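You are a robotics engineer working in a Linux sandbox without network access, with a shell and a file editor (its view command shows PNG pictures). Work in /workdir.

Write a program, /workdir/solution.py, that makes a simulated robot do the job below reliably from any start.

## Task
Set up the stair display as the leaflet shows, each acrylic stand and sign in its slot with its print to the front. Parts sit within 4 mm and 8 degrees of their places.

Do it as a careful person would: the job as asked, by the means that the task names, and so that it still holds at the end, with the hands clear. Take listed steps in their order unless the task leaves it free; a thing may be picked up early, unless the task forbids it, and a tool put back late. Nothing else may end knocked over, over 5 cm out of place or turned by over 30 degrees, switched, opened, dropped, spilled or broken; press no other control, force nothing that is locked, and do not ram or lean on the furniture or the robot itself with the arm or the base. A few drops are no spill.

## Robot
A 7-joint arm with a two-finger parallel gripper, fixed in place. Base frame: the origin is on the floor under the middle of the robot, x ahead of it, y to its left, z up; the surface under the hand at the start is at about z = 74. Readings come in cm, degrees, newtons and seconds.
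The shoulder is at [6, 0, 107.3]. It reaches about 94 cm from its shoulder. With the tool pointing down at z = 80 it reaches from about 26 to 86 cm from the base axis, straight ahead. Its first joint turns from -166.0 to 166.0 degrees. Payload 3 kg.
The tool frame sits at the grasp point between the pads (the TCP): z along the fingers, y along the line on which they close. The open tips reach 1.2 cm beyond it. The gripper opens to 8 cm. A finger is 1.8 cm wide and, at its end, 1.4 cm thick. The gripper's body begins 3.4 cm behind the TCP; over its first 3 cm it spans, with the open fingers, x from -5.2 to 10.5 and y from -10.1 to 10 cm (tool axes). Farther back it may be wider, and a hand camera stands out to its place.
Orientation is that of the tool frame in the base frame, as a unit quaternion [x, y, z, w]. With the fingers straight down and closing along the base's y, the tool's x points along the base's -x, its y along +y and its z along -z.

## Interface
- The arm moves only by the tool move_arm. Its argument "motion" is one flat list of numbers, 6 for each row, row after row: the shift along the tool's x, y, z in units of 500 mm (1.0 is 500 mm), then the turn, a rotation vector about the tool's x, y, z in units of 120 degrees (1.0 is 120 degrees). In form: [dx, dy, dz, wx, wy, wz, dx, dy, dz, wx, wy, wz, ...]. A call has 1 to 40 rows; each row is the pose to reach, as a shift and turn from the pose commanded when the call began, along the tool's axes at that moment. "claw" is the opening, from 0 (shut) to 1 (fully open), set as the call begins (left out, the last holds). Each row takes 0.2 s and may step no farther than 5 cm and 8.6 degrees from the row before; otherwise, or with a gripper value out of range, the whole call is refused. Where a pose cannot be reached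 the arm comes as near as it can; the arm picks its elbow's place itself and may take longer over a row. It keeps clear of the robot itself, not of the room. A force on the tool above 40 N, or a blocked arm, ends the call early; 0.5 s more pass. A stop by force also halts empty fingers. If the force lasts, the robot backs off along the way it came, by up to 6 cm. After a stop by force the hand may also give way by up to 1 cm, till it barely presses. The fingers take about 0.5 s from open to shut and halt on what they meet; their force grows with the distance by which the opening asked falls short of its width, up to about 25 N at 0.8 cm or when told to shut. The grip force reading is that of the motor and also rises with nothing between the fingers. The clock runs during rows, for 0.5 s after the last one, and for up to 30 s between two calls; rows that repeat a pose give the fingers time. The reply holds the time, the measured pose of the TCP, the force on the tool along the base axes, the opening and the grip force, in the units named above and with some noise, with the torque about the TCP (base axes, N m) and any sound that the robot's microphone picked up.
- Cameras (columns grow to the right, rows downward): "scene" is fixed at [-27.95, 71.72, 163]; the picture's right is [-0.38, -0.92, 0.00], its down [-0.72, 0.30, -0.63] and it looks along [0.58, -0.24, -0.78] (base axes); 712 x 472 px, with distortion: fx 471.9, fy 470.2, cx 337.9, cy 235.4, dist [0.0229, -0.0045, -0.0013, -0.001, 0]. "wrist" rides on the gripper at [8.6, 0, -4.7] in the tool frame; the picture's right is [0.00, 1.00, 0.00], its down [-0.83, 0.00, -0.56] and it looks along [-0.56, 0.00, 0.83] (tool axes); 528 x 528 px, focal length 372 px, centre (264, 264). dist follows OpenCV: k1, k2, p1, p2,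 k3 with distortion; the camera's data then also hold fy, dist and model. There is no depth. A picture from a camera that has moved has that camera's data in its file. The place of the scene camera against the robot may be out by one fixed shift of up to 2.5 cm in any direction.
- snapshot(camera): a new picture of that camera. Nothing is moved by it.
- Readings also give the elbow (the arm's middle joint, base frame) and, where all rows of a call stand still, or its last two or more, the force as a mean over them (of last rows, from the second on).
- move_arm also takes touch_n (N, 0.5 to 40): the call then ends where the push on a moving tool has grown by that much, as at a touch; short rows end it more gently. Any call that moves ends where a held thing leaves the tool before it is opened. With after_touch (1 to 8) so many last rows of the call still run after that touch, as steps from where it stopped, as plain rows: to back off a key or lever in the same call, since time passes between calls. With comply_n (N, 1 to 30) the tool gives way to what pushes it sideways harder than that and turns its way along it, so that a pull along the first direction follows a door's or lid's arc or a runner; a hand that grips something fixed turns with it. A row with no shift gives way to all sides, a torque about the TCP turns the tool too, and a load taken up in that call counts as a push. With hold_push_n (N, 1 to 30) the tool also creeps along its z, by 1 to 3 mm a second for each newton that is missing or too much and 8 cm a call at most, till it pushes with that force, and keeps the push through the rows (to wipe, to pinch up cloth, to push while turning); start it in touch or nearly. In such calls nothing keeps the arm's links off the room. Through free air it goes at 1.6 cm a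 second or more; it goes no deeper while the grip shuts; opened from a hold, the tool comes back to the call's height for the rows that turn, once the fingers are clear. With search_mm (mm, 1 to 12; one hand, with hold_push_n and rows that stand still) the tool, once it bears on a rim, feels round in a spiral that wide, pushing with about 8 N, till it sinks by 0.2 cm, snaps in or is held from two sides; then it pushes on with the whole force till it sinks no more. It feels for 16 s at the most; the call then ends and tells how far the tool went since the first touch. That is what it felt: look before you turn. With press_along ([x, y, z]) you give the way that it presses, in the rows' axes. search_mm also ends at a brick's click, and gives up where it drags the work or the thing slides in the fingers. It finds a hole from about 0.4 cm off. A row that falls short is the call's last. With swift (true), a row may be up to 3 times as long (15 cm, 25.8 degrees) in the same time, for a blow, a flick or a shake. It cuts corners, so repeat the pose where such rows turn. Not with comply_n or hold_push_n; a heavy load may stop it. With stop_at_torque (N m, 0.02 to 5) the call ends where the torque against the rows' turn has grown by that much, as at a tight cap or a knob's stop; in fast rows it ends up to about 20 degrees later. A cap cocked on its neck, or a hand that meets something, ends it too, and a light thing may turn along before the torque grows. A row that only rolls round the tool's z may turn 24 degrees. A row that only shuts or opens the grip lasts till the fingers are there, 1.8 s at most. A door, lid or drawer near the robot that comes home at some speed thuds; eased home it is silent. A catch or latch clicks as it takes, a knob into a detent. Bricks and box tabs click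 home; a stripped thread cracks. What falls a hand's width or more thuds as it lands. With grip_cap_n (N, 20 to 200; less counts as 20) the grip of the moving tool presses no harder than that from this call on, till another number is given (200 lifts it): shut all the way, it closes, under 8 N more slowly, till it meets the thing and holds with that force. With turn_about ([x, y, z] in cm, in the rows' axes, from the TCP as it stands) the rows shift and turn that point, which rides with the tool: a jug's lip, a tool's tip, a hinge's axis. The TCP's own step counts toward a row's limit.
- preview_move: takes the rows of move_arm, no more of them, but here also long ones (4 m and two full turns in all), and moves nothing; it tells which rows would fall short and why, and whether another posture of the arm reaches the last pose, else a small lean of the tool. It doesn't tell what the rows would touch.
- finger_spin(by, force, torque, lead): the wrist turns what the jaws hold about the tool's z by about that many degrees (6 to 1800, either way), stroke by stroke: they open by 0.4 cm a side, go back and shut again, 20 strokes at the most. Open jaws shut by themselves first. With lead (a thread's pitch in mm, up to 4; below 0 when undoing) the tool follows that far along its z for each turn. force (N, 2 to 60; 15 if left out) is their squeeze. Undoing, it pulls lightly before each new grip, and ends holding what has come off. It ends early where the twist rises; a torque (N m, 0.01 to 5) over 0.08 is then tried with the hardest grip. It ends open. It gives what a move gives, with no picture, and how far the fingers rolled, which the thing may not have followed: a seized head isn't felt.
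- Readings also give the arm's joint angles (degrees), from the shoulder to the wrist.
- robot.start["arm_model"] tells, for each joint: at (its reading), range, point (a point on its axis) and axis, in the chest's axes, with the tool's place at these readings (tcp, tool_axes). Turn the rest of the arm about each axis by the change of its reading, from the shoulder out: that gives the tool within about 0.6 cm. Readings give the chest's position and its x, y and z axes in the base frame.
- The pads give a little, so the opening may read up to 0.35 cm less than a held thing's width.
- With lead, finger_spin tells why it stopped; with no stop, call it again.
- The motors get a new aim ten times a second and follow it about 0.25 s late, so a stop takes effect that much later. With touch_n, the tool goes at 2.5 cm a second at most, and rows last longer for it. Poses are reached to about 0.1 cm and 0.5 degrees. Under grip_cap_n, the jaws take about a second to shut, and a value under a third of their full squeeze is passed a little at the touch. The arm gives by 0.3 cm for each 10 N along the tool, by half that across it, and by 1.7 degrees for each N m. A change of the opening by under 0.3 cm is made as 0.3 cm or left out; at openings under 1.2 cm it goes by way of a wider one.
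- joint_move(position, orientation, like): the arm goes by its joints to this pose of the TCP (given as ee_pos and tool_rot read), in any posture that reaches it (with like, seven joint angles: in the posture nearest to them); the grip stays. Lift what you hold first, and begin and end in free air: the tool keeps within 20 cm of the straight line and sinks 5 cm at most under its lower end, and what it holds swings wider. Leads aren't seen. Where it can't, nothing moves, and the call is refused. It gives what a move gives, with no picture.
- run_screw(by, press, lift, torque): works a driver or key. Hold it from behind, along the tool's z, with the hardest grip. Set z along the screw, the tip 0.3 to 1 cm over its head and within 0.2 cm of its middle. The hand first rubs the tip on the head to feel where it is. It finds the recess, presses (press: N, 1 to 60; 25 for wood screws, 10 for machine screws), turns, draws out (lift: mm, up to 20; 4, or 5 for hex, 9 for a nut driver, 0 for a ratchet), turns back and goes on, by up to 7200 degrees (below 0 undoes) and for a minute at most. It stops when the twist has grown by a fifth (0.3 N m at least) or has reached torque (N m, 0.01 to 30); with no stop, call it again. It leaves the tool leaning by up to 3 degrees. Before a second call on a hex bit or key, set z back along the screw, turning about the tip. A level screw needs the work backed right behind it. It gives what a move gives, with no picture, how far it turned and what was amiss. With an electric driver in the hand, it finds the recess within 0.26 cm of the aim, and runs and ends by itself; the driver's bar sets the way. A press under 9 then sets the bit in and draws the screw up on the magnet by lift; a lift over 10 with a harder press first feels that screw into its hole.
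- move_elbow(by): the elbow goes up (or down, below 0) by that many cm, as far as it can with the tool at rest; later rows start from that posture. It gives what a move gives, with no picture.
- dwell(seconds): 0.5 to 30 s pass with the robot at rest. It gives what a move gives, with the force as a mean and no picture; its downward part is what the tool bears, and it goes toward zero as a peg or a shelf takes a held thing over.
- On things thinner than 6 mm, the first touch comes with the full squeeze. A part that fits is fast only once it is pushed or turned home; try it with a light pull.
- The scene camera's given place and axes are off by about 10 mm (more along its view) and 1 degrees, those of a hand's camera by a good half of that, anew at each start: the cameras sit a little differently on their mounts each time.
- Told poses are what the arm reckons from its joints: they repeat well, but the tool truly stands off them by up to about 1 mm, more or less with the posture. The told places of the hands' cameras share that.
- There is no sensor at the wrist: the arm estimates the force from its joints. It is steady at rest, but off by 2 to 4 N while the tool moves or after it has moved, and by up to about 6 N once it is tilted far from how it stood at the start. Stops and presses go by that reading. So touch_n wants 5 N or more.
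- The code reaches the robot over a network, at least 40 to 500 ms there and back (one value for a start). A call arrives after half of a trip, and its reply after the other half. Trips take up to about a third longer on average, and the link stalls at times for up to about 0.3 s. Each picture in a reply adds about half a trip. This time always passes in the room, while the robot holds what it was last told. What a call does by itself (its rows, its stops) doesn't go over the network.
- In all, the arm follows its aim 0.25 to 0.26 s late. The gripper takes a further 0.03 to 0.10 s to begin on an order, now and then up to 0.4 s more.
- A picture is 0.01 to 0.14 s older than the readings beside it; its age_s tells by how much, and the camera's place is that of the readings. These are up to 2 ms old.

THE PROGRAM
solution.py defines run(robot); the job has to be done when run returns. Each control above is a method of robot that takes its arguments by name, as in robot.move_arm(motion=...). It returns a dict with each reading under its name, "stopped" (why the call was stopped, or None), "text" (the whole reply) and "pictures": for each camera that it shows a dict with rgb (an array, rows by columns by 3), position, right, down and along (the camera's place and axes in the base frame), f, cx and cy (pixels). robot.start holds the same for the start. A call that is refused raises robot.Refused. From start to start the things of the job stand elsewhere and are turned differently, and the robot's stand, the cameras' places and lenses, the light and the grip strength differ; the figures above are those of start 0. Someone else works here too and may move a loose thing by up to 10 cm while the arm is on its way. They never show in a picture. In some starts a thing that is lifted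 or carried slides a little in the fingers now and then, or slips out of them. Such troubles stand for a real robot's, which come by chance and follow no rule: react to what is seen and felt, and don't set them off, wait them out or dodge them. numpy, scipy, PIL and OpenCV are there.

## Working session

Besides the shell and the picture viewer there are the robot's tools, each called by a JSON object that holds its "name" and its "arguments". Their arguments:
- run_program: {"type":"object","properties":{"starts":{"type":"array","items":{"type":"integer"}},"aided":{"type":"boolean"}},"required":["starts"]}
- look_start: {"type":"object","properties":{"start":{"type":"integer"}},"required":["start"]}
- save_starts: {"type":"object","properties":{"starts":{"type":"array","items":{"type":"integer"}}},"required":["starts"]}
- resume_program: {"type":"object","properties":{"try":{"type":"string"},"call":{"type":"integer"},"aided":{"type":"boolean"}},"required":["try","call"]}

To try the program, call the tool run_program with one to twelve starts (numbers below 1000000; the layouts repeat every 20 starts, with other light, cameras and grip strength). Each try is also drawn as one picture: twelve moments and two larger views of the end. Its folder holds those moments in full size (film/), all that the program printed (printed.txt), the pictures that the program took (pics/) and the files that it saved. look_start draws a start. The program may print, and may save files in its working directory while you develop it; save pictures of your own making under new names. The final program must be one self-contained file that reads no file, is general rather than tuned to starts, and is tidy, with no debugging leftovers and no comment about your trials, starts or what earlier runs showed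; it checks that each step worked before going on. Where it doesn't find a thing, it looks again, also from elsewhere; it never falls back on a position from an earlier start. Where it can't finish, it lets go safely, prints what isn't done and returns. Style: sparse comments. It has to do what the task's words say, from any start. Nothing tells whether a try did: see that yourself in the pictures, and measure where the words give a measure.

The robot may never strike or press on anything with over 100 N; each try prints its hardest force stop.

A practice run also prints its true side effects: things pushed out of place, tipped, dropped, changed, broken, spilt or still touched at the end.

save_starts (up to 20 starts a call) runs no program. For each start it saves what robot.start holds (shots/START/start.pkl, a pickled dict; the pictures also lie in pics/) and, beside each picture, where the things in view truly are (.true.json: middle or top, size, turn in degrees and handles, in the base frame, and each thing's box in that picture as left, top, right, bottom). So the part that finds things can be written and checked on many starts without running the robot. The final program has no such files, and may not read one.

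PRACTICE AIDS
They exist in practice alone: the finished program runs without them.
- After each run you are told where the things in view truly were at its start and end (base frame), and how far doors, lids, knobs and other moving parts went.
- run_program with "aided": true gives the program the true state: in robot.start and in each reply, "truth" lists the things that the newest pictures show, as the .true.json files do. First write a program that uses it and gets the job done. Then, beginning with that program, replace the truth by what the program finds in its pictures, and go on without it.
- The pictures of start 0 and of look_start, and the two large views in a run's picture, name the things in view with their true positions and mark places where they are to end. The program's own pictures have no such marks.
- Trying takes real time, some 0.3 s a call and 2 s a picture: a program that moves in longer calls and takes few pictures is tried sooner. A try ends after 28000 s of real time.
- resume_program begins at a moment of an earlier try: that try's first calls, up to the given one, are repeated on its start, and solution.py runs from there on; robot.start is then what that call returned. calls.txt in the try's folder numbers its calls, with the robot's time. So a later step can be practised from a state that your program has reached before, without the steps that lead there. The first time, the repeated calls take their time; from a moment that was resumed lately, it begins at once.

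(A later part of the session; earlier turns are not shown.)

```bash
cd /workdir && cat dev/src/80_job.py; cat dev/build.sh; cat dev/drop.py; cat dev/sum.sh dev/short.sh
```

```text
# ---------------------------------------------------------------- the job

# In the leaflet's order: what goes in, and the slots that it may go in.
GOALS = ([("side panel", [("groove", -1), ("groove", 1)])] * 2
         + [("shelf", [("step", k)]) for k in range(3)]
         + [(ROWS[k][j], [("shelf", k, j)]) for k, order in ((2, (0, 1, 2)), (1, (0, 1, 2)), (0, (0, 2, 1))) for j in order]
         + [("name plate", ["front"])])


class Job:
    def __init__(self, robot):
        self.world = World()
        self.hand = Hand(robot, self.world)
        self.arm = self.hand.arm
        self.finder = Finder(self.hand, self.world)
        self.tries, self.delays = [0] * len(GOALS), [0] * len(GOALS)

    def unfinished(self):
        left = []
        for i, (name, slots) in enumerate(GOALS):
            done = sum(bool(p and p.seat.proper) for p in map(self.world.holder, slots))
            if done <= GOALS[:i].count(GOALS[i]):
                left.append(i)
        return left

    def work(self):
        self.finder.survey()
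        for _ in range(3):
            while self.advance():
                pass
            if self.inspect():
                break

    def advance(self):
        """Tries the next step that is open; one that is stuck waits for the others. False if there is none."""
        left = self.unfinished()
        free = [i for i in left if self.tries[i] < 16 and self.delays[i] < 4
                and not any(GOALS[k][0] in ("side panel", "shelf") and GOALS[k] != GOALS[i] for k in left if k < i)]
        if not free:
            return False
        i = min(free, key=lambda i: self.delays[i] + 2.5 * (GOALS[i][0] == "name plate"))
        self.tries[i] += 1
        try:
            self.install(*GOALS[i], self.delays[i])
        except Trouble as trouble:
            print(f"{GOALS[i][0]}: {trouble}")
            self.delays[i] += isinstance(trouble, Stuck)
            self.recover(trouble)
        return True

    def recover(self, trouble):
        hand = self.hand
        for _ in range(3):
            try:
                if isinstance(trouble, Dropped):
                    part, centre = hand.held, hand.held.middle
                    hand.held = part.T = None
                    hand.line(shift(0, 0, 8) @ self.arm.aim)
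                    self.finder.search(part, centre)
                elif hand.held:
                    self.set_down()
                    self.finder.locate(self.world.base, hand.look(self.world.base.middle, 36, 70))
                return
            except Trouble as further:
                print(further)
                trouble = further

    def install(self, name, slots, delays):
        world = self.world
        parts = [p for p in world.parts if p.name == name and not (p.seat and p.seat.proper)]
        for part in parts:
            if part.T is None and all(p.T is None for p in parts):
                self.finder.search(part, (part.last, world.base.middle, world.tray.middle, part.last)[delays])
            elif delays and part.T is not None and not part.seat:
                self.finder.search(part, part.middle)
        parts = [p for p in parts if p.T is not None and not (p.seat and p.seat.proper)]
        fallen = [p for p in parts if p.fallen and not p.seat]

        def goals(part):
            return [s for s in world.open_seats(part) if s.proper and s.slot in slots]

        if not parts or any(self.carry(some, goals, world.steps, world.detours, world.rescues)
                            for some in (fallen, [p for p in parts if p not in fallen])):
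            return
        if not (delays and any(map(self.drag, fallen)) or delays > 1 and any(map(self.uncover, fallen))):
            raise Stuck("no way to grip it")

    def carry(self, parts, goals, *ways):
        """Takes the best step that one of the ways offers; False if there is none."""
        step = next((s for s in self.world.options(parts, goals, ways) if self.within_reach(s)), None)
        if step:
            self.pick(step)
            self.place(step.seat, step.release)
        return step is not None

    def uncover(self, part):
        """Takes out again what keeps the hand from a fallen part, and gets that part into the open."""
        world = self.world
        blockers = world.blockers(part)
        if not blockers or not all(self.carry([p], world.spare_seats, world.steps) for p in blockers):
            return False
        self.finder.search(part, part.middle)
        return self.carry([part], world.spare_seats, world.steps, world.rescues)

    def within_reach(self, step):
        grip = GRIPS[step.part.shape][step.grip]
        pick, put = step.part.T @ step.take @ grip.tool, step.seat.T @ step.release @ grip.tool
        path = [*self.hand.route(self.arm.aim, pick, 8, self.arm.joints[6]), *[pick] * 4, *self.hand.route(pick, put, 8), put]
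        return self.arm.can_follow(path)

    def opening(self, part, T, width):
        """The widest useful opening that the things round a tool pose leave room for."""
        gaps = np.clip(width + np.array([1.6, 1.2, .9, .7, .55]), 1.3, 8)
        room = clearance(np.array([T] * len(gaps)), gaps, self.world.points(part), part.corners[:, 2].min())
        return gaps[np.argmax(room >= min(.45, room.max() - .03))]

    def pick(self, step):
        hand, arm, part = self.hand, self.arm, step.part
        grip, planned = GRIPS[part.shape][step.grip], part.T
        reach, back = step.take @ grip.tool, shift(0, 0, -step.run_up)
        gap = self.opening(part, part.T @ reach, grip.width)
        for _ in range(3):
            T = hand.above(part.T @ reach @ back, gap)
            top = max(b.corners[:, 2].max() for b in self.world.group(part.root))
            hand.travel(shift(0, 0, max(0, top + 3.5 - T[2, 3])) @ T, gap)
            view = hand.snap()
            steady = self.finder.locate(part, view)
            if apart(planned, part.T)[0] > 1 or apart(planned, part.T)[1] > 4:
                raise Trouble("it has been moved")
            if steady:
                break
        if part.host and not self.finder.refit(part, [view], (.04, .04, .04, .5, .5, .3), least=.25):
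            self.finder.search(part, part.middle)
            raise Trouble("it was not in its slot")
        T = part.T @ reach
        thin = grip.flat and part.shape is not SHELF
        if self.descend(shift(0, 0, .4 * thin) @ T, step.run_up) and thin and not hand.line(shift(0, 0, -.15) @ T, .1, touch_n=5):
            hand.line(shift(0, 0, .04) @ arm.aim)
        reached = arm.tool[2, 3] - T[2, 3] < .3 and apart(arm.tool, T)[0] < .5
        if not reached or not -.4 < arm.grip(0) - grip.width < .3:
            self.doubt(part, grip)
            arm.grip(gap)
            self.rise(step.run_up)
            raise Trouble("the grip missed" if reached else "something is in the fingers' way")
        error = inv(T) @ arm.tool
        hand.held, hand.grip = part, grip
        hand.hold = grip.tool @ pose(error[:3, 3] * (1, 0, 1), rot(rotvec(error) * Y))
        part.seat = part.host = None
        if step.run_up:
            hand.line(shift(0, 0, .3) @ arm.aim, .3)
            hand.line(arm.aim @ back, .6)
        hand.line(shift(0, 0, 1.5) @ arm.aim, .6)

    @staticmethod
    def doubt(part, grip):
        """Makes a grip that has failed, and those like it, less welcome; after a few failures they are barred."""
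        alike = np.array([max(apart(g.tool, grip.tool) * np.array([1, .1])) < 1.2 for g in GRIPS[part.shape]])
        part.doubts = part.doubts + np.where(alike, np.where(part.doubts > 4, np.inf, 1.5), 0)

    def descend(self, T, run_up=0):
        """Comes to a pose from straight above, and over the run-up along the fingers. False at a touch."""
        start = shift(0, 0, .3) @ T @ shift(0, 0, -run_up) if run_up else T
        self.hand.line(shift(0, 0, self.arm.aim[2, 3] - start[2, 3]) @ start)
        return self.hand.line(start, .5, touch_n=8) and (not run_up or self.hand.line(T, .4, touch_n=8))

    def rise(self, run_up=0):
        hand, arm = self.hand, self.arm
        if run_up:
            hand.line(shift(0, 0, .3) @ arm.aim @ shift(0, 0, -run_up), 1, touch_n=10)
        hand.line(shift(0, 0, 1) @ hand.above(arm.aim, arm.gap), 1.5)

    def drag(self, part):
        """Draws a part that cannot be gripped to a more open place; False if there is no way to."""
        hand, arm = self.hand, self.arm
        for T, run_up, move in itertools.islice(self.world.drags(part), 8):
            above = hand.above(T @ shift(0, 0, -run_up), 0)
            if arm.can_follow([*hand.route(arm.aim, above, 8, arm.joints[6]), *[T] * 4, pose(move) @ T]):
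                hand.travel(above, 0)
                if self.descend(shift(0, 0, .5) @ T, run_up) and not hand.line(shift(0, 0, -.6) @ T, .1, touch_n=5):
                    push = dict(hold_push_n=7, press_along=(-arm.aim[2, :3]).tolist())
                    arm.run([arm.aim] * 4 + paced([arm.aim, pose(move) @ arm.aim], .3, .3), **push)
                centre = part.middle + arm.tool[:3, 3] - T[:3, 3]
                self.rise(run_up)
                self.finder.search(part, centre)
                return True
        return False

    def see_held(self, view):
        """Corrects how the part sits in the fingers; it may have slid."""
        hand = self.hand
        part, across = hand.held, view.tool[:3, 1]
        up = unit(Z - across * across[2])
        frame = pose(view.tool[:3, 3], np.array([np.cross(across, up), across, up]).T)
        loose = 3 if hand.grip.flat and part.shape is not SHELF else 1
        sigmas = (.05 * loose, .04, .05, .4, loose, .4), (.06 * loose, .04, .4, .4, 2, .4), (.3 * loose, .05, .6, .6, 8, .6)
        found = least_move([part], [view], self.world.known(part), frame, sigmas, .04)
        if found.quality > .35:
            part.T = found.move @ part.T
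            hand.hold = inv(part.T) @ view.tool

    def place(self, seat, release):
        part = self.hand.held
        if seat.host:
            self.put(seat, release)
            self.check(part)
        else:
            self.lay(seat.T)

    def lay(self, T):
        """Lays the held part on the table and finds how it has come to rest."""
        hand, arm, part = self.hand, self.arm, self.hand.held
        hand.travel(hand.above(T @ hand.hold, arm.gap))
        self.see_held(hand.snap())
        lowest = min(part.corners[:, 2].min(), apply(arm.tool, hand_points(arm.gap))[:, 2].min())
        down = shift(0, 0, TABLE - lowest) @ arm.aim
        if hand.line(shift(0, 0, .6) @ down, .5, touch_n=8):
            hand.line(shift(0, 0, -.4) @ down, .12, touch_n=5)
        self.let_go(3 * (not hand.grip.flat))
        if abs(part.T[2, 2]) > .95 and self.finder.refit(part, [hand.snap()], (.4, .4, .3, 5, 5, 4), least=.65):
            self.finder.settle(part)
        else:
            self.finder.search(part, part.middle)

    def put(self, seat, release):
        hand, arm, part = self.hand, self.arm, self.hand.held
        entry = seat.depth - release[1, 3]
        nudges = [(0, 0), (0, 0), (.14, 0), (-.14, 0), (0, .12), (0, -.12)]

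        def tool(height):
            return shift(0, 0, height) @ seat.T @ release @ hand.hold

        def steady():
            view = hand.snap()
            self.see_held(view)
            return self.finder.locate(seat.host, view)

        for _ in range(4):
            hand.travel(hand.above(tool(entry), arm.gap))
            if not steady():
                continue
            while nudges:
                height = arm.aim[2, 3] - tool(0)[2, 3]
                hand.line(tool(height))
                if not entry + .6 < height < entry + 2:
                    if not hand.line(tool(entry + 1), .5, touch_n=8):
                        raise Trouble("something is in the way")
                    if not steady():
                        break
                off = pose(rot(np.radians(heading(seat.T)) * Z) @ (*nudges.pop(0), 0))
                hand.line(off @ tool(entry + .45), .5)
                slack = .22 if part.shape is PANEL and len(nudges) > 1 else min(entry - .36, .55)
                if self.insert(off @ tool(0), .12 * (entry == seat.depth)) < slack:
                    self.let_go()
                    part.sit(seat)
                    return
                hand.line(shift(0, 0, .5) @ arm.aim, .5)
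            else:
                self.doubt(part, hand.grip)
                raise Trouble("it does not go in")
        raise Trouble("its place is not clear to see")

    def insert(self, goal, beyond):
        """Lowers the part by touch; gives how far it stays above the goal."""
        arm, left = self.arm, np.inf
        for force in (7, 10, 13, 13):
            through = self.hand.line(shift(0, 0, goal[2, 3] - beyond - arm.aim[2, 3]) @ arm.aim, .16, touch_n=force)
            left, before = arm.tool[2, 3] - goal[2, 3], left
            if through or left < .15 or left > before - .05:
                break
        return left

    def let_go(self, run_up=0):
        hand, part = self.hand, self.hand.held
        gap = self.opening(part, self.arm.tool, hand.grip.width)
        hand.held = None
        self.arm.grip(gap)
        self.rise(run_up)

    def set_down(self):
        """Puts what the hand holds in the handiest safe place."""
        world, part, grip = self.world, self.hand.held, self.hand.grip
        wanted, points = np.array([g is grip and not g.rough for g in GRIPS[part.shape]]), world.points(part)
        seats = world.spare_seats(part)
        costs = [world.costs(part, s.T, points, wanted).min() + apart(s.T, part.T)[1] / 90 for s in seats]
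        seat = seats[np.argmin(costs)] if np.isfinite(min(costs, default=np.inf)) else world.resting(part, grip)
        if not seat:
            raise Trouble(f"no place for the {part.name}")
        self.place(seat, world.releases(part, seat)[0][1])

    def fault(self, part, views):
        """How a seated part is off: None if it sits well, 'high' if it has to go farther in, 'hidden' or 'lost'."""
        seat = part.seat
        there = part.at(seat.T)
        others = self.world.known(*self.world.group(part))
        frame = upright_frame(there)
        sigma = np.array([.05, .05, .06, .7, .7, .4])
        best = least_move([there], views, others, frame, (sigma, sigma * (2, 2, 7, 4, 3, 4)))
        if best.count < 15:
            return "hidden"
        move, most = best.move, best.quality + .04
        half = {PANEL: 7.8, SHELF: 10.8, PLATE: 5}.get(part.shape)
        for end in (-half, half) if half else ():
            # One end may rest on the rim.
            foot = frame @ shift(end, 0, there.corners[:, 2].min() - frame[2, 3])
            tipped = foot @ turn(Y, np.degrees(seat.depth / (2 * end))) @ inv(foot)
            found = fit([part.at(tipped @ there.T)], views, others, frame, sigma * (2, 1, 2, 2, 1, 2))
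            if found.quality > most:
                move, most = found.move @ tipped, found.quality
        if most < .42:
            return "lost"
        if (apply(move, there.corners) - there.corners)[:, 2].max() < .25:
            return None
        part.T = move @ there.T
        return "high"

    def check(self, part):
        """Makes sure that a part sits in its seat, pressing it home if need be."""
        hand, finder = self.hand, self.finder
        views = [hand.snap()]
        for attempt in range(4):
            if attempt or part.shape is PANEL:
                views = [hand.look(part.middle, 17 + part.shape.radius, 55, self.front_of(part))] + views[:attempt == 1]
            finder.refit(part.root, views)
            fault = self.fault(part, views)
            if fault is None or attempt and fault == "hidden":
                part.sit(part.seat)
                self.check_print(part, views)
                return
            if fault == "high" and attempt in (1, 2):
                self.press(part)
            elif attempt:
                break
        finder.search(part, part.middle)
        if not part.seat:
            raise Trouble("it did not stay in its slot")

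    def check_print(self, part, views):
        others = self.world.known(part)
        if print_side(part, views, others) < 1.2 * part.fallen:
            views = self.finder.see_faces(part, [], others)
            votes = print_side(part, views, others)
            part.fallen = votes < 1.2
            if votes < -1:
                part.T = max(lookalikes(part), key=lambda b: print_side(b, views, others)).T
                part.seat = part.host = None
                self.finder.settle(part)
                raise Trouble("it is the wrong way round")

    def front_of(self, part):
        """The bearing from which to look at a seated part's face."""
        bearing = heading(part.T) + 90
        if part.shape is PANEL:
            return bearing + 180 * (abs(wrap(bearing - bearing_of(part.middle))) > 90)
        return heading(part.root.T) + 90

    def press(self, part):
        hand, seated = self.hand, part.at(part.seat.T)
        top = part.shape.high[1]
        spots = {SHELF: [(-8.7, 0, 0), (8.7, 0, 0)], PANEL: [(-.2, 7.6, 0), (5, top, 0)]}.get(part.shape, [(0, top, 0)])
        for spot in np.array(spots, float):
            point = apply(part.T, spot)
            point[2] = apply(seated.T, spot)[2]
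            tools = np.array([pose(point) @ turn(Z, heading(seated.T) + a) @ turn(Y, t) @ DOWN @ shift(0, 0, -1.2)
                              for a in range(0, 360, 90) for t in (0, 15, -15)])
            room = clearance(tools, [0] * len(tools), self.world.points(part))
            cost = strain(tools) + np.where(room > .1, 3 * (1 - room), np.inf) + 9 * (1 + tools[:, 2, 2])
            if np.isfinite(cost.min()):
                T = tools[cost.argmin()]
                above = shift(0, 0, 1) @ hand.above(T, 0)
                hand.travel(above, 0)
                hand.line(shift(0, 0, -.1) @ T, .25, touch_n=10)
                hand.line(above)

    def inspect(self):
        """Looks the whole display over; True if all that was put in is still in place."""
        world, base = self.world, self.world.base
        centre = apply(base.T, np.array([0, 0, 6]))
        views = [self.hand.look(centre, 34, 52, heading(base.T) + 90)]
        views.append(self.hand.look(centre, 34, 65, unlike=views))
        self.finder.refit(base, views)
        before = self.unfinished()
        for part in world.parts:
            if part.seat and part.seat.proper:
                try:
                    if self.fault(part, views):
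                        self.check(part)
                    else:
                        self.check_print(part, views)
                except Trouble as trouble:
                    print(f"{part.name}: {trouble}")
        return self.unfinished() == before

    def withdraw(self):
        hand, arm = self.hand, self.arm
        if hand.held:
            hand.line(shift(0, 0, TABLE - hand.held.corners[:, 2].min()) @ arm.aim, .5, touch_n=6)
            self.let_go()
        hand.line(shift(0, 0, max(0, 104 - arm.aim[2, 3])) @ arm.aim)


def run(robot):
    job = Job(robot)
    for stage in (job.work, job.withdraw):
        try:
            stage()
        except (Trouble, robot.Refused) as trouble:
            print(trouble)
    left = [GOALS[i][0] for i in job.unfinished()]
    print("Not in place: " + ", ".join(left) if left else "The display is set up.")
#!/bin/bash
cd /workdir
if [ "$1" = final ]; then cat dev/src/*.py > solution.py; else cat dev/src/*.py dev/debug.py $2 > solution.py; fi
python3 -c "import ast;ast.parse(open('solution.py').read())" && wc -l solution.py

# ---- development only: let go of parts on purpose, to practise the recovery
_rng = np.random.default_rng(_tm.time_ns() + __import__("os").getpid()); _let = set()
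_travel = Hand.travel
def _drop_travel(self, T, gap=None):
    if self.held and id(self.held) not in _let:
        _let.add(id(self.held))
        if _rng.random() < {"name plate": .6, "side panel": .35, "shelf": .3}.get(self.held.name, .25):
            start = self.arm.aim
            path = self.route(start, T, self.arm.gap, self.arm.joints[6])
            rows = [r for leg, step in [([start, path[0]], 2.5), (path, 3.2)] if max(apart(leg[0], leg[-1])) > .05 for r in paced(leg, step, 1.6)]
            k = min(int(_rng.integers(2, 10)), len(rows) - 4)
            self.run(rows[:k]); _p("PRINT LETGO", self.held.name, self.held.middle.round(), f"{k}/{len(rows)}")
            self.arm.run(rows[k:k + 4], min(8, self.grip.width + 1.5)); self.arm.grip(0)
            self.held.T = self.arm.tool @ inv(self.hold)
            raise Dropped("let go")
    return _travel(self, T, gap)
Hand.travel = _drop_travel
#!/bin/bash
# sum.sh batch : one line per try with all that was not smooth
for d in /workdir/runs/$1_*; do echo "== $(basename $d) $(tail -1 $d/log.txt)"; cat $d/log.txt | awk '/STEP/{s=$5" "$6} /insert False/{n++} /insert True/{if(n)printf "%s: %d misses; ", s, n; n=0} /PRESS|SEARCH|PRINT|Traceback|fault|detect/{ if (($4!="PRINT"||$5!="The")&&!($3=="p4]"&&$6!="False")) {gsub(/\[[^]]*\]$/,""); printf "%s %s %s %s %s %s %s; ", $3,$4,$5,$6,$7,$8,$9}}' | sed 's/  */ /g' | cut -c1-${2:-700}; echo; done
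#!/bin/bash
grep -E "found|STEP|PRINT|insert|faces|DRAG|LAY |PRESS|fault${2:+|$2}" /workdir/runs/$1*/log.txt | sed "s/  */ /g; s/.name.: '[a-z ]*', //; s/.size.: [^]]*], //; s/, 'foot_top.*//; s/\[ /[/g; s/ of - off.*//; s/^\[[0-9]* [0-9]*s //; s/name plate/plate/g; s/'//g" | cut -c1-170
```

```bash
cd /workdir && cat dev/src/20_vision.py; cat dev/t32.py; ls runs | tail -8
```

```text
# ---------------------------------------------------------------- vision

# Colours as log(red / green), log(blue / green), their spread, and the least brightness.
PAINTS = {
    "wood": (.20, -.29, .09, 45), "table": (-.19, .17, .12, 25), "teal": (-.23, -.08, .08, 60),
    "pink": (.16, .01, .08, 65), "white": (.01, -.06, .09, 85), "navy": (-.05, .50, .20, 10),
    "black": (.0, -.05, .20, 5), "bear": (.40, -.43, .08, 35), "star": (1.25, -.19, .3, 50),
    "cat": (.56, -1.08, .22, 60), "fish": (.33, .44, .14, 45), "frog": (-.43, -.58, .16, 40),
    "cloud": (-.45, .30, .09, 50), "bird": (.20, -1.17, .22, 60), "rabbit": (.50, .08, .12, 60),
    "price": (.05, -.08, .12, 60), "glaring teal": (-.11, -.08, .06, 225), "dull navy": (.11, .14, .08, 20),
}

OUTLINE, CREASE, RIM = range(3)
Fit = namedtuple("Fit", "move quality count first matches")


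class View:
    """One picture with the camera's pose and the hand as it stood."""

    def __init__(self, picture, mount=np.eye(4), balance=np.ones(3)):
        self.told = pose(picture["position"], np.array([picture[k] for k in ("right", "down", "along")]).T)
        self.told[:3, :3] = Rotation.from_matrix(self.told[:3, :3]).as_matrix()
        self.camera = self.told @ mount
        self.rgb = picture["rgb"].astype(np.float32) * np.float32(balance)
        self.f, self.centre = picture["f"], np.array([picture["cx"], picture["cy"]]) - .5
        self.tool, self.hand = None, []

    @property
    def eye(self):
        return self.camera[:3, 3]

    def local(self, points):
        return (points - self.eye) @ self.camera[:3, :3]

    def project(self, points):
        c = self.local(points)
        return self.f * c[..., :2] / np.maximum(c[..., 2:], .1) + self.centre

    def rays(self, pixels):
        return np.c_[(pixels - self.centre) / self.f, np.ones(len(pixels))] @ self.camera[:3, :3].T

    def within(self, pixels, margin=0):
        return ((pixels >= margin) & (pixels <= np.array(self.rgb.shape[1::-1]) - 1 - margin)).all(-1)

    def colours(self, pixels):
        pixels = np.float32(pixels)
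        return cv2.remap(self.rgb, pixels[..., 0], pixels[..., 1], cv2.INTER_LINEAR, borderMode=cv2.BORDER_REPLICATE)

    def depth(self, body, rays):
        """How far along the view each ray meets a body."""
        way = body.middle - self.eye
        near = np.linalg.norm(np.cross(unit(rays), way), axis=1) < body.shape.radius
        found = np.full(len(rays), np.inf)
        if near.any():
            found[near] = body.shape.entry(apply(inv(body.T), self.eye), rays[near] @ body.T[:3, :3])
        return found


def likeness(rgb, paints):
    """From 0 to 1, how well colours match any of the paints."""
    log = np.log(rgb + 6)
    u, v, light = log[..., 0] - log[..., 1], log[..., 2] - log[..., 1], rgb.max(-1)
    return np.max([np.clip(3 * light / least - 2, 0, 1) / (1 + (((u - a) ** 2 + (v - b) ** 2) / (1.5 * s) ** 2) ** 2)
                   for a, b, s, least in (PAINTS[p] for p in paints)], axis=0)


def gain_for(colours, paint):
    """The white balance that makes these colours look like a paint."""
    log = np.log(np.median(colours, axis=0) + 6)
    return np.float32(np.exp(np.array([PAINTS[paint][0], 0, PAINTS[paint][1]]) - log + log[1]))


def table_colours(views):
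    """The bluest pixels of some pictures."""
    colours = np.vstack([v.rgb[::4, ::4].reshape(-1, 3) for v in views])
    blue = (colours[:, 2] + 6) / (colours[:, 0] + 6)
    return colours[blue >= np.percentile(blue, 90)]


def model_edges(body, eye):
    """The edges of a body that stand out for an eye: their points, directions, outer sides and kinds."""
    eye = apply(inv(body.T), eye)
    edges, rims = body.shape.edges, body.shape.rims
    facing = ((eye - edges[:, :1]) * edges[:, 2:]).sum(2) > 0
    outline = (facing[:, 0] != facing[:, 1]) & (apply(body.T, edges[:, 0])[:, 2] > TABLE + .25)
    up = edges[:, 2:] @ body.T[2, :3]
    crease = facing.all(1) & (up.max(1) > .8) & ((edges[:, 2] * edges[:, 3]).sum(1) < .3) & (body.shape is not TIPS)
    if abs(body.T[2, 2]) > .9 and body.shape is not TIPS:
        # Of what lies flat, the upper edges are sharper than the lower ones.
        outline &= up.min(1) > -.5
    rims = rims[unit(eye - rims[:, 0])[:, 2] > .35]
    outward = np.vstack([edges[outline, 2] + edges[outline, 3],
                         ((edges[:, 2] - edges[:, 3]) * np.sign(up[:, 1:] - up[:, :1]))[crease], rims[:, 3]])
    kinds = np.repeat([OUTLINE, CREASE, RIM], [outline.sum(), crease.sum(), len(rims)])
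    edges = np.concatenate([edges[outline], edges[crease], rims])
    return apply(body.T, edges[:, 0]), edges[:, 1] @ body.T[:3, :3].T, outward @ body.T[:3, :3].T, kinds


def visible_edges(view, body, others):
    """Points on a body's edges that a view shows, with their outward normals in the picture and their kinds."""
    points, along, outward, kinds = model_edges(body, view.eye)
    pixels, depth = view.project(points), view.local(points)[:, 2]
    way = view.project(points + .01 * along) - pixels
    normals = unit(way[:, ::-1] * (1, -1))
    normals *= np.sign(((view.project(points + .01 * outward) - pixels) * normals).sum(1, keepdims=True))
    keep = view.within(pixels, 5) & (depth > 3) & (np.linalg.norm(way, axis=1) * depth > .003 * view.f)
    points, pixels, normals, depth, kinds = (a[keep] for a in (points, pixels, normals, depth, kinds))
    outer, inner = view.rays(pixels + 3 * normals), view.rays(pixels - 3 * normals)
    keep = view.depth(body, outer) > np.where(kinds == OUTLINE, 1e3, depth - 1.5)
    for other in (*others, *view.hand):
        out, in_ = view.depth(other, np.vstack([outer, inner])).reshape(2, -1)
        keep &= np.minimum(out, in_ + .3) > depth - .05
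        if other.paints[0] == body.paints[0]:
            keep &= (kinds != OUTLINE) | np.isinf(out)
    return points[keep], normals[keep], kinds[keep]


def edge_scores(view, paints, points, normals, kinds, reach):
    """Along each normal, in half pixels: how much each place looks like the body's edge, and its exact offset."""
    offsets = np.arange(-reach - 3, reach + 3.1, .5)
    pixels = view.project(points)[:, None] + offsets[:, None] * normals[:, None]
    across = normals[:, None, ::-1] * (1, -1)
    rgb = sum(view.colours(pixels + k * across) for k in (-1, 0, 1)) / 3
    change = np.linalg.norm(gaussian_filter1d(rgb, 1.2, axis=1, order=1), axis=2)
    like, light = likeness(rgb, paints), rgb.sum(2)
    before, here, after = change[:, 5:-7], change[:, 6:-6], change[:, 7:-5]
    inside, outside = np.maximum(like[:, 2:-10], like[:, :-12]), np.minimum(like[:, 10:-2], like[:, 12:])
    darker = np.clip(6 * (1 - light[:, 9:-3] / (light[:, 3:-9] + 1)), 0, 1)
    faint = 1.2 + light[:, 6:-6] / 200
    score = (here > before) * (here >= after) * here ** 2 / (here ** 2 + faint ** 2) * (.15 + .85 * inside)
    score *= np.choose(kinds[:, None], [1 - .65 * outside, .6 + .4 * darker, darker]) * view.within(pixels[:, 6:-6], 1)
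    exact = offsets[6:-6] + .25 * (after - before) / np.maximum(2 * here - before - after, 1e-6)
    return score, exact


def rates(view, points, normals, frame):
    """Pixels that each edge moves along its normal for small shifts and turns in a frame."""
    c = view.local(points)
    pull = (np.c_[normals, -(normals * c[:, :2]).sum(1) / c[:, 2]] * view.f / c[:, 2:]) @ view.camera[:3, :3].T
    return np.c_[pull @ frame[:3, :3], np.cross(points - frame[:3, 3], pull) @ frame[:3, :3]]


def best_step(score, J, sigma, now):
    """Random search for the step that lays most edges on edges of the picture."""
    random = np.random.default_rng(0)
    pick = random.permutation(len(J))[:300]
    score, J, rows = score[pick], J[pick], np.arange(len(pick))
    best, width = np.zeros((1, 6)), 1.0
    spread = 2 * np.sqrt(((J * sigma) ** 2).sum(1).mean())
    for count in (1500, 600, 500, 400):
        blur = max(1.5, spread * width / 5)
        table = gaussian_filter1d(maximum_filter1d(score, 2 * int(blur) + 1, axis=1), blur / 1.5, axis=1)
        table = np.pad(table, ((0, 0), (1, 1)))
        steps = best[random.integers(len(best), size=count)] + random.normal(size=(count, 6)) * sigma * width
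        steps = np.vstack([best, steps])
        index = np.clip((2 * steps @ J.T + table.shape[1] / 2).astype(int), 0, table.shape[1] - 1)
        value = table[rows, index].mean(1) - .004 * (((steps + now) / sigma) ** 2).sum(1)
        best, width = steps[np.argsort(-value)[:8]], width * .4
    return best[0]


def fit(bodies, views, others, frame, sigma):
    """The rigid move, likely within sigma (cm, degrees, in a frame), that lays bodies on their pictures."""
    sigma = np.maximum(np.r_[sigma[:3], np.radians(sigma[3:])], 1e-4)
    now, move = np.zeros(6), np.eye(4)
    for stage in ("search", "search", "settle", "settle"):
        moved = [b.at(move @ b.T) for b in bodies]
        centre = move @ frame
        found = [(v, b, *visible_edges(v, b, [*others, *(m for m in moved if m is not b)]))
                 for v in views for b in moved]
        found = [f for f in found if len(f[2])]
        if sum(len(f[2]) for f in found) < 6:
            return Fit(np.eye(4), 0.0, 0, 0.0, [])
        J = np.vstack([rates(v, p, n, centre) for v, _, p, n, _ in found])
        width = sigma * (.4 if now.any() else 1)
        reach = int(np.clip(2.5 * np.sqrt(((J * width) ** 2).sum(1).max()), 4, 60)) if stage == "search" else 4
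        score, exact = map(np.vstack, zip(*[edge_scores(v, b.paints, p, n, r, reach) for v, b, p, n, r in found]))
        # Edges of a rare direction count for more, those of the rounded stands for less.
        share = np.concatenate([(n @ n.T > .9).sum(1) ** -.5 * (.2 if b.name in STANDS else 1) for _, b, _, n, _ in found])
        share /= share.mean()
        step = best_step(score * share[:, None], J, width, now * width / sigma) if stage == "search" else np.zeros(6)
        # Each picture may also be shifted a little, and its blur may make things look fatter.
        J = np.c_[J, np.vstack([np.kron([v is u for u in views], np.c_[n, np.ones(len(n))]) for v, _, _, n, _ in found])]
        prior = np.r_[sigma, (.8, .8, .4) * len(views)] ** -2
        rows, step, before = np.arange(len(J)), np.pad(step, (0, 3 * len(views))), np.pad(now, (0, 3 * len(views)))
        for tolerance in (1.5, 1.0, .7):
            fitness = score / (1 + ((exact - (J @ step)[:, None]) / tolerance) ** 2) ** 2
            column = fitness.argmax(1)
            weight, offset = share * fitness[rows, column], exact[rows, column]
            offset = np.where(weight > 0, offset, 0)
            A = J.T * weight * min(1.5, 150 * len(views) / len(J))
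            step = np.linalg.solve(A @ J + np.diag(prior), A @ offset - before * prior)
        now = now + step[:6]
        move = frame @ pose(now[:3], rot(now[3:])) @ inv(frame)
    quality = score[rows, column] * np.exp(-((offset - J @ step) / 1.3) ** 2)
    cuts = np.cumsum([len(f[2]) for f in found])[:-1]
    matches = [(v, p, n, (v.project(p) * n).sum(1) + o, q, centre)
               for (v, _, p, n, _), o, q in zip(found, np.split(offset, cuts), np.split(quality, cuts))]
    first = np.concatenate([np.full(len(f[2]), f[1] is moved[0]) for f in found])
    return Fit(move, (share * quality).mean(), len(J), quality[first].sum() / max(first.sum(), 20), matches)


def least_move(bodies, views, others, frame, sigmas, margin=.07):
    """The fit within the narrowest of the sigmas, unless a wider one is clearly better."""
    best = fit(bodies, views, others, frame, sigmas[0])
    for sigma in sigmas[1:]:
        if best.quality < .88:
            found = fit(bodies, views, others, frame, sigma)
            best = found if found.quality > best.quality + margin else best
    return best


def calibrate(base, views, mount, doubt):
    """The camera's true place on its mount and the base's pose, from views of the base and the fingertips."""
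    of_base, of_tips = [], []
    for v in views:
        v.camera = v.told @ mount
        found = fit([base], [v], [], base.T, doubt * np.array([.8, .8, .8, 1, 1, 1.5]))
        of_base += found.matches if found.quality > .45 else []
        bare = copy.copy(v)
        bare.hand = []
        tips = Body("tips", TIPS, ("black", "white"), v.tool)
        found = fit([tips], [bare], [], v.tool, doubt * np.array([.4, .4, .4, .7, .7, .7]))
        of_tips += [(v, *m[1:]) for m in found.matches if found.quality > .55]
    start = level(base.T, TABLE + 2.2)

    def residuals(x):
        T = start @ pose(x[6:9], rot(x[9] * Z))
        out = [x[:3] / .7, x[3:6] / .012, x[6:] / (5, 5, .08, 1)]
        for v in views:
            v.camera = v.told @ pose(x[:3], rot(x[3:6]))
        for matches, weight in ((of_base, .2), (of_tips, .3)):
            for v, points, normals, offsets, quality, frame in matches:
                points = apply((T if matches is of_base else v.tool) @ inv(frame), points)
                out.append(((v.project(points) * normals).sum(1) - offsets) * quality * weight)
        return np.concatenate(out)

    x = np.r_[mount[:3, 3], rotvec(mount), np.zeros(4)]
    for scale in (1, .2):
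        x = least_squares(residuals, x, loss="soft_l1", f_scale=scale, x_scale="jac").x
    residuals(x)
    return pose(x[:3], rot(x[3:6])), start @ pose(x[6:9], rot(x[9] * Z))


def face_colours(body, view, others, points):
    """Colours at points of a body, and which of them a view shows."""
    points = apply(body.T, points)
    pixels, depth = view.project(points), view.local(points)[:, 2]
    rays = view.rays(pixels)
    seen = view.within(pixels, 2) & (depth > 2)
    for other in (*others, *view.hand):
        seen &= view.depth(other, rays) > depth - .1
    return view.colours(pixels[None])[0], seen


def print_side(body, views, others):
    """Votes of the views: up to 1 each if the print is where the body's pose has it, down to -1 if not."""
    if body.shape in (PANEL, SHELF):
        return 9.0
    low, high, votes = body.shape.low, body.shape.high, 0.0
    x, y = np.mgrid[.6 * low[0]:.6 * high[0]:.07, .4 if body.shape is PLATE else 1.5:min(.9 * high[1], 4.5):.07]
    for view in views:
        way = view.eye - body.middle
        facing = unit(way) @ body.T[:3, 2]
        if abs(facing) < max(.35, 5 * np.linalg.norm(way) / view.f):
            continue
        points = np.c_[x.ravel(), y.ravel(), np.full(x.size, np.sign(facing) * high[2])]
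        colours, seen = face_colours(body, view, others, points)
        seen = cv2.erode(np.uint8(seen).reshape(x.shape), np.ones((7, 7)), borderValue=0) > 0
        # A bare back mirrors its surroundings, but only a print has small dark or red marks.
        log = cv2.GaussianBlur(np.log(colours + 20).reshape(*x.shape, 3), (0, 0), 1)
        log = np.dstack([log.mean(2), log[..., 1] - log[..., 0]])
        marks = cv2.morphologyEx(log, cv2.MORPH_BLACKHAT, np.ones((9, 1 if body.shape is PLATE else 9))).max(2)
        if body.shape is PLATE:
            # The height of its lettering also tells which way up the plate is.
            written, off = ((marks > .12) & seen).mean(0) > .08, abs(y[0] - 2.65) + 9 * (facing < 0)
            rows = np.select([off < .6, off > 1], [2 * written - 1, -1 * written])
            votes += np.clip(rows[seen.mean(0) > .5].sum() / 6, -1, 1)
        elif seen.mean() > .45:
            votes += np.sign(facing) * np.clip((np.percentile(marks[seen], 97) - .052) / .02, -1, 1)
    return votes


def lookalikes(body):
    """The body in its pose and in those that give much the same outline."""
    turns = [turn(Y, 0), turn(Y, 180)] + [turn(X, 180), turn(Z, 180)] * (body.shape is PLATE)
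    return [body.at(body.T @ pose(body.shape.middle) @ R @ pose(-body.shape.middle)) for R in turns]


class Evidence:
    """Where a view shows a lost part's colours that no known thing accounts for."""

    def __init__(self, view, paints, others):
        self.view = view
        size = view.rgb.shape[0] // 3
        rays = view.rays(np.mgrid[:size, :size].reshape(2, -1).T[:, ::-1] * 3 + 1.0)
        self.depth, alike = np.full(len(rays), 999.0), np.zeros(len(rays), bool)
        for body in (*others, *view.hand):
            depth = view.depth(body, rays)
            pair = {body.paints[0], paints[0]}
            alike = np.where(depth < self.depth, body in view.hand or len(pair) == 1 or pair == {"pink", "navy"}, alike)
            self.depth = np.minimum(self.depth, depth)
        self.depth = self.depth.reshape(size, size)
        like = likeness(cv2.resize(view.rgb, (size, size), interpolation=cv2.INTER_AREA), paints)
        self.value = np.where(maximum_filter(alike.reshape(size, size), 3), np.minimum(like - .45, 0), like - .45)

    def at(self, points, value=None):
        c = self.view.local(points)
        pixels = self.view.f * c[..., :2] / np.maximum(c[..., 2:], .1) + self.view.centre
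        u, v = np.moveaxis(np.clip(pixels / 3, 0, len(self.depth) - 1).astype(int), -1, 0)
        seen = self.view.within(pixels) & (c[..., 2] < self.depth[v, u] + .6)
        return (self.value if value is None else value)[v, u] * seen


def seeds(evidence, centre, reach, table):
    """Places in space where the views agree that something unaccounted for is; those over the table count for more."""
    grid = np.mgrid[-reach:reach:.6, -reach:reach:.6, .3:15:.6].reshape(3, -1).T + (*centre[:2], TABLE)
    votes = np.array([e.at(grid, cv2.GaussianBlur(np.maximum(e.value, 0), (0, 0), 3)) for e in evidence])
    votes = np.sqrt(votes).sum(0) - .5 * np.sqrt(votes).max(0)
    votes *= (votes > .25) * np.where(cKDTree(table).query(grid[:, :2], distance_upper_bound=9)[0] > 9, .4, 1)
    found = []
    while len(found) < 3 and votes.any():
        found.append(grid[votes.argmax()])
        votes[np.linalg.norm(grid - found[-1], axis=1) < 5] = 0
    return found


def silhouette_search(shape, evidence, place, levels):
    """Poses near a place in which a shape covers most evidence, by a random search from flat and from leaning poses."""
    random = np.random.default_rng(1)
    points, normals = shape.skin[:, 0] - shape.middle, shape.skin[:, 1]

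    def value(p, R):
        world, facing = points @ R.transpose(0, 2, 1) + p[:, None], normals @ R.transpose(0, 2, 1)
        total = sum((e.at(world) * np.maximum(facing @ unit(e.view.eye - p)[..., None], 0)[..., 0]).mean(1)
                    for e in evidence)
        return total - .1 * np.maximum(TABLE - .1 - world[..., 2].min(1), 0)

    n = 3000
    R = Rotation.random(n, random).as_matrix()
    R[::2] = Rotation.from_euler("yz", np.c_[np.pi * random.integers(2, size=n), 7 * random.random(n)][::2]).as_matrix()
    p = place - np.einsum("nij,nj->ni", R, .6 * points[random.integers(len(points), size=n)])
    p[::2, 2] = levels[abs(p[::2, 2:] + random.normal(size=(n // 2, 1)) - levels).argmin(1)] + np.ptp(shape.corners[:, 2]) / 2
    best = value(p, R)
    for keep, width in [(120, 1), (120, .8), (60, .7), (60, .5), (40, .5), (40, .35), (30, .3), (30, .2), (30, .15), (30, .1)]:
        order = np.argsort(-best)[:keep]
        p, R, best = p[order], R[order], best[order]
        spin = random.normal(size=(keep * 25, 3)) * width * (1.2 / shape.radius + .1)
        step = random.normal(size=(keep * 25, 3)) * width * .8
        spin[::2, :2] = step[::2, 2] = 0
        q, Q = np.repeat(p, 25, 0) + step, Rotation.from_rotvec(spin).as_matrix() @ np.repeat(R, 25, 0)
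        tried = value(q, Q).reshape(keep, 25)
        pick, better = tried.argmax(1) + 25 * np.arange(keep), tried.max(1) > best
        p[better], R[better], best[better] = q[pick][better], Q[pick][better], tried.max(1)[better]
    found = []
    for i in np.argsort(-best):
        T = pose(p[i], R[i])
        if best[i] > max(.03, .6 * best.max()) and all(d > 1 or w > 15 for d, w in (apart(T, F) for F in found)):
            found.append(T)
    return [T @ shift(*-shape.middle) for T in found[:5]]


class Chart:
    """The pictures laid flat on a level plane, two cells to the centimetre."""

    def __init__(self, views, z, low, high):
        self.low, self.z = np.asarray(low, float), z
        grid = np.stack(np.meshgrid(*[np.arange(a, b, .5) for a, b in zip(low, high)], [z], indexing="ij"), -1)[:, :, 0]
        self.layers = []
        for view in views:
            pixels = view.project(grid)
            seen = view.within(pixels, 2) & (view.local(grid)[..., 2] > 5)
            rays = view.rays(pixels[seen])
            seen[seen] = np.all([np.isinf(view.depth(b, rays)) for b in view.hand] + [np.ones(len(rays))], axis=0)
            self.layers.append((view.colours(pixels), seen))
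        self.count = sum(seen for _, seen in self.layers)

    def of(self, *paints):
        total = sum(likeness(rgb, paints) * seen for rgb, seen in self.layers)
        return np.float32(total / np.maximum(self.count, 1))

    def without(self, *paints):
        return np.float32(self.count > 0) - self.of(*paints)

    def free_of(self, bodies):
        free = np.ones(self.count.shape, np.float32)
        for body in bodies:
            outline = cv2.convexHull(np.int32(2 * (body.corners[:, :2] - self.low))[:, ::-1].copy())
            cv2.fillConvexPoly(free, outline, 0)
        return free

    def match(self, tests, count, spacing, turns=180):
        """Best poses for a pattern: each test is a map with boxes, and holes in them, where it should be high."""
        u = np.stack(np.mgrid[-26:26.1:.5, -26:26.1:.5], -1)
        best, angle = np.zeros((2, *self.count.shape))
        for a in range(0, turns, 4):
            v = u @ rot(np.radians(a) * Z)[:2, :2]
            value = 1.0
            for image, *boxes in tests:
                inside = [(abs(v - (x, y)) <= (w / 2, h / 2)).all(-1) for w, h, x, y in boxes]
                kernel = np.float32(inside[0] & ~inside[-1] if len(inside) > 1 else inside[0])
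                value = value * cv2.filter2D(image, -1, kernel / kernel.sum(), borderType=cv2.BORDER_CONSTANT)
            angle[value > best] = a
            best = np.maximum(best, value)
        peaks = np.argwhere((best == maximum_filter(best, int(4 * spacing) + 1)) & (best > .25))
        peaks = sorted(map(tuple, peaks), key=lambda c: -best[c])[:count]
        return [shift(*(self.low + .5 * np.array(c)), self.z) @ turn(Z, angle[c]) for c in peaks]

    def blocks(self, shape, inside, outside, count):
        w, d = (shape.high - shape.low)[:2]
        return self.match([(inside, (w, d, 0, 0)), (outside, (w + 2.6, d + 2.6, 0, 0), (w + .6, d + .6, 0, 0))],
                          count, min(3, d / 3))
# plans for parts as found in the logs: python3 dev/t32.py run:pic:name ...
exec(open('/workdir/dev/shot.py').read())
def stuck(a):
    run,i,name=a.split(':'); S=shots(run); k=[j for j,s in enumerate(S) if s['poses'][0] is not None][0]
    V=[restore(dict(s,mount=S[-1]['mount'],balance=S[-1]['balance']))[0] for s in S[:k]]; w0=restore(S[k+6])[1]
    chart=Chart(V,TABLE,(-95,-95),(100,95))
    ground = np.maximum(cv2.blur(chart.of("table"), (5, 5)), maximum_filter(1 - chart.free_of(w0.known()), 9))
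    inner = cv2.erode(ground, cv2.getStructuringElement(cv2.MORPH_ELLIPSE, (29, 29)))
    w=restore(S[min(int(i),len(S)-1)])[1]; w.bare = chart.low + 2 * np.argwhere(inner[::4, ::4] > .4)
    part=[p for p in w.parts if name in p.name and not p.seat and p.T is not None][0]
    return w,part
if sys.argv[0].endswith('t32.py'):
  print([len(g) for g in GRIPS.values()])
  for a in sys.argv[1:]:
    w,part=stuck(a); t=time.time(); print(a,part.middle.round(1),'spots',np.array(w.spots(part)).tolist())
    for st in w.rescues(part,[])[:2]:
        g=GRIPS[part.shape][st.grip]; print('  ',show(st),'back',w.run_up(part,g.tool,g.width),'lean',np.degrees(np.arccos(abs(st.seat.T[2,2]))).round(),st.seat.T[:2,3].round())
    t1=time.time()
    for T,_,m in itertools.islice(w.drags(part),1): print('   drag',T[:3,3].round(1),'tilt',np.degrees(np.arccos(-T[2,2])).round(),m.round(1))
    print('   blockers',[b.name for b in w.blockers(part)])
    print('   time',round(t1-t,1),round(time.time()-t1,1))
028_start733
029_start733
030_start740
030_start743
030_start745
030_start748
030_start751
030_start756
```

```bash
cd /workdir && dev/short.sh 030_start756 | head -50
```

```text
p10] STEP plate c1.0 w0.5 tcp[0. 3.8 0. ] tilt0/0 -> front True rel0.0/0 up0 
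p11] PRINT LETGO plate [71. 2. 84.] 8/17
p11] PRINT plate: let go
p16] faces plate 2 [1.0, 1.0]
p16] found plate [71.01 2.85 75.23] [7.7 -41.2 -150.6] None [{centre: [71.0, 2.9, 75.2], yaw: -156.0, tilt: 60
p16] PRINT plate: no way to grip it
p21] faces plate 2 [1.0, 1.0]
p21] found plate [71.01 2.84 75.23] [7.5 -40.7 -150.7] None [{centre: [71.0, 2.9, 75.2], yaw: -156.0, tilt: 60
p21] DRAG plate False
p21] PRINT plate: no way to grip it
p26] faces plate 2 [1.0, 1.0]
p26] found plate [71.01 2.84 75.22] [7.7 -41. -150.6] None [{centre: [71.0, 2.9, 75.2], yaw: -156.0, tilt: 60
p26] DRAG plate False
p26] PRINT plate: no way to grip it
p31] faces plate 2 [1.0, 1.0]
p31] found plate [71.02 2.81 75.25] [7.2 -39.6 -150.7] None [{centre: [71.0, 2.9, 75.2], yaw: -156.0, tilt: 60
p31] DRAG plate False
p31] PRINT plate: no way to grip it
p33] PRINT Not in place: plate
```

```bash
cd /workdir && time python3 dev/t32.py 030_start756:32:plate; python3 dev/shot.py 030_start756 a 28,29,30 1 3
```

```text
[1906, 1426, 1882, 1450, 1018, 1882, 1882, 1880, 1930, 1464, 1920, 1500]
030_start756:32:plate [71.   2.8 75.2] spots [[47.0, -37.0], [61.0, -37.0], [93.0, 31.0]]
   blockers []
   time 0.0 0.1
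real	0m1.553s
user	0m1.630s
sys	0m0.091s
```

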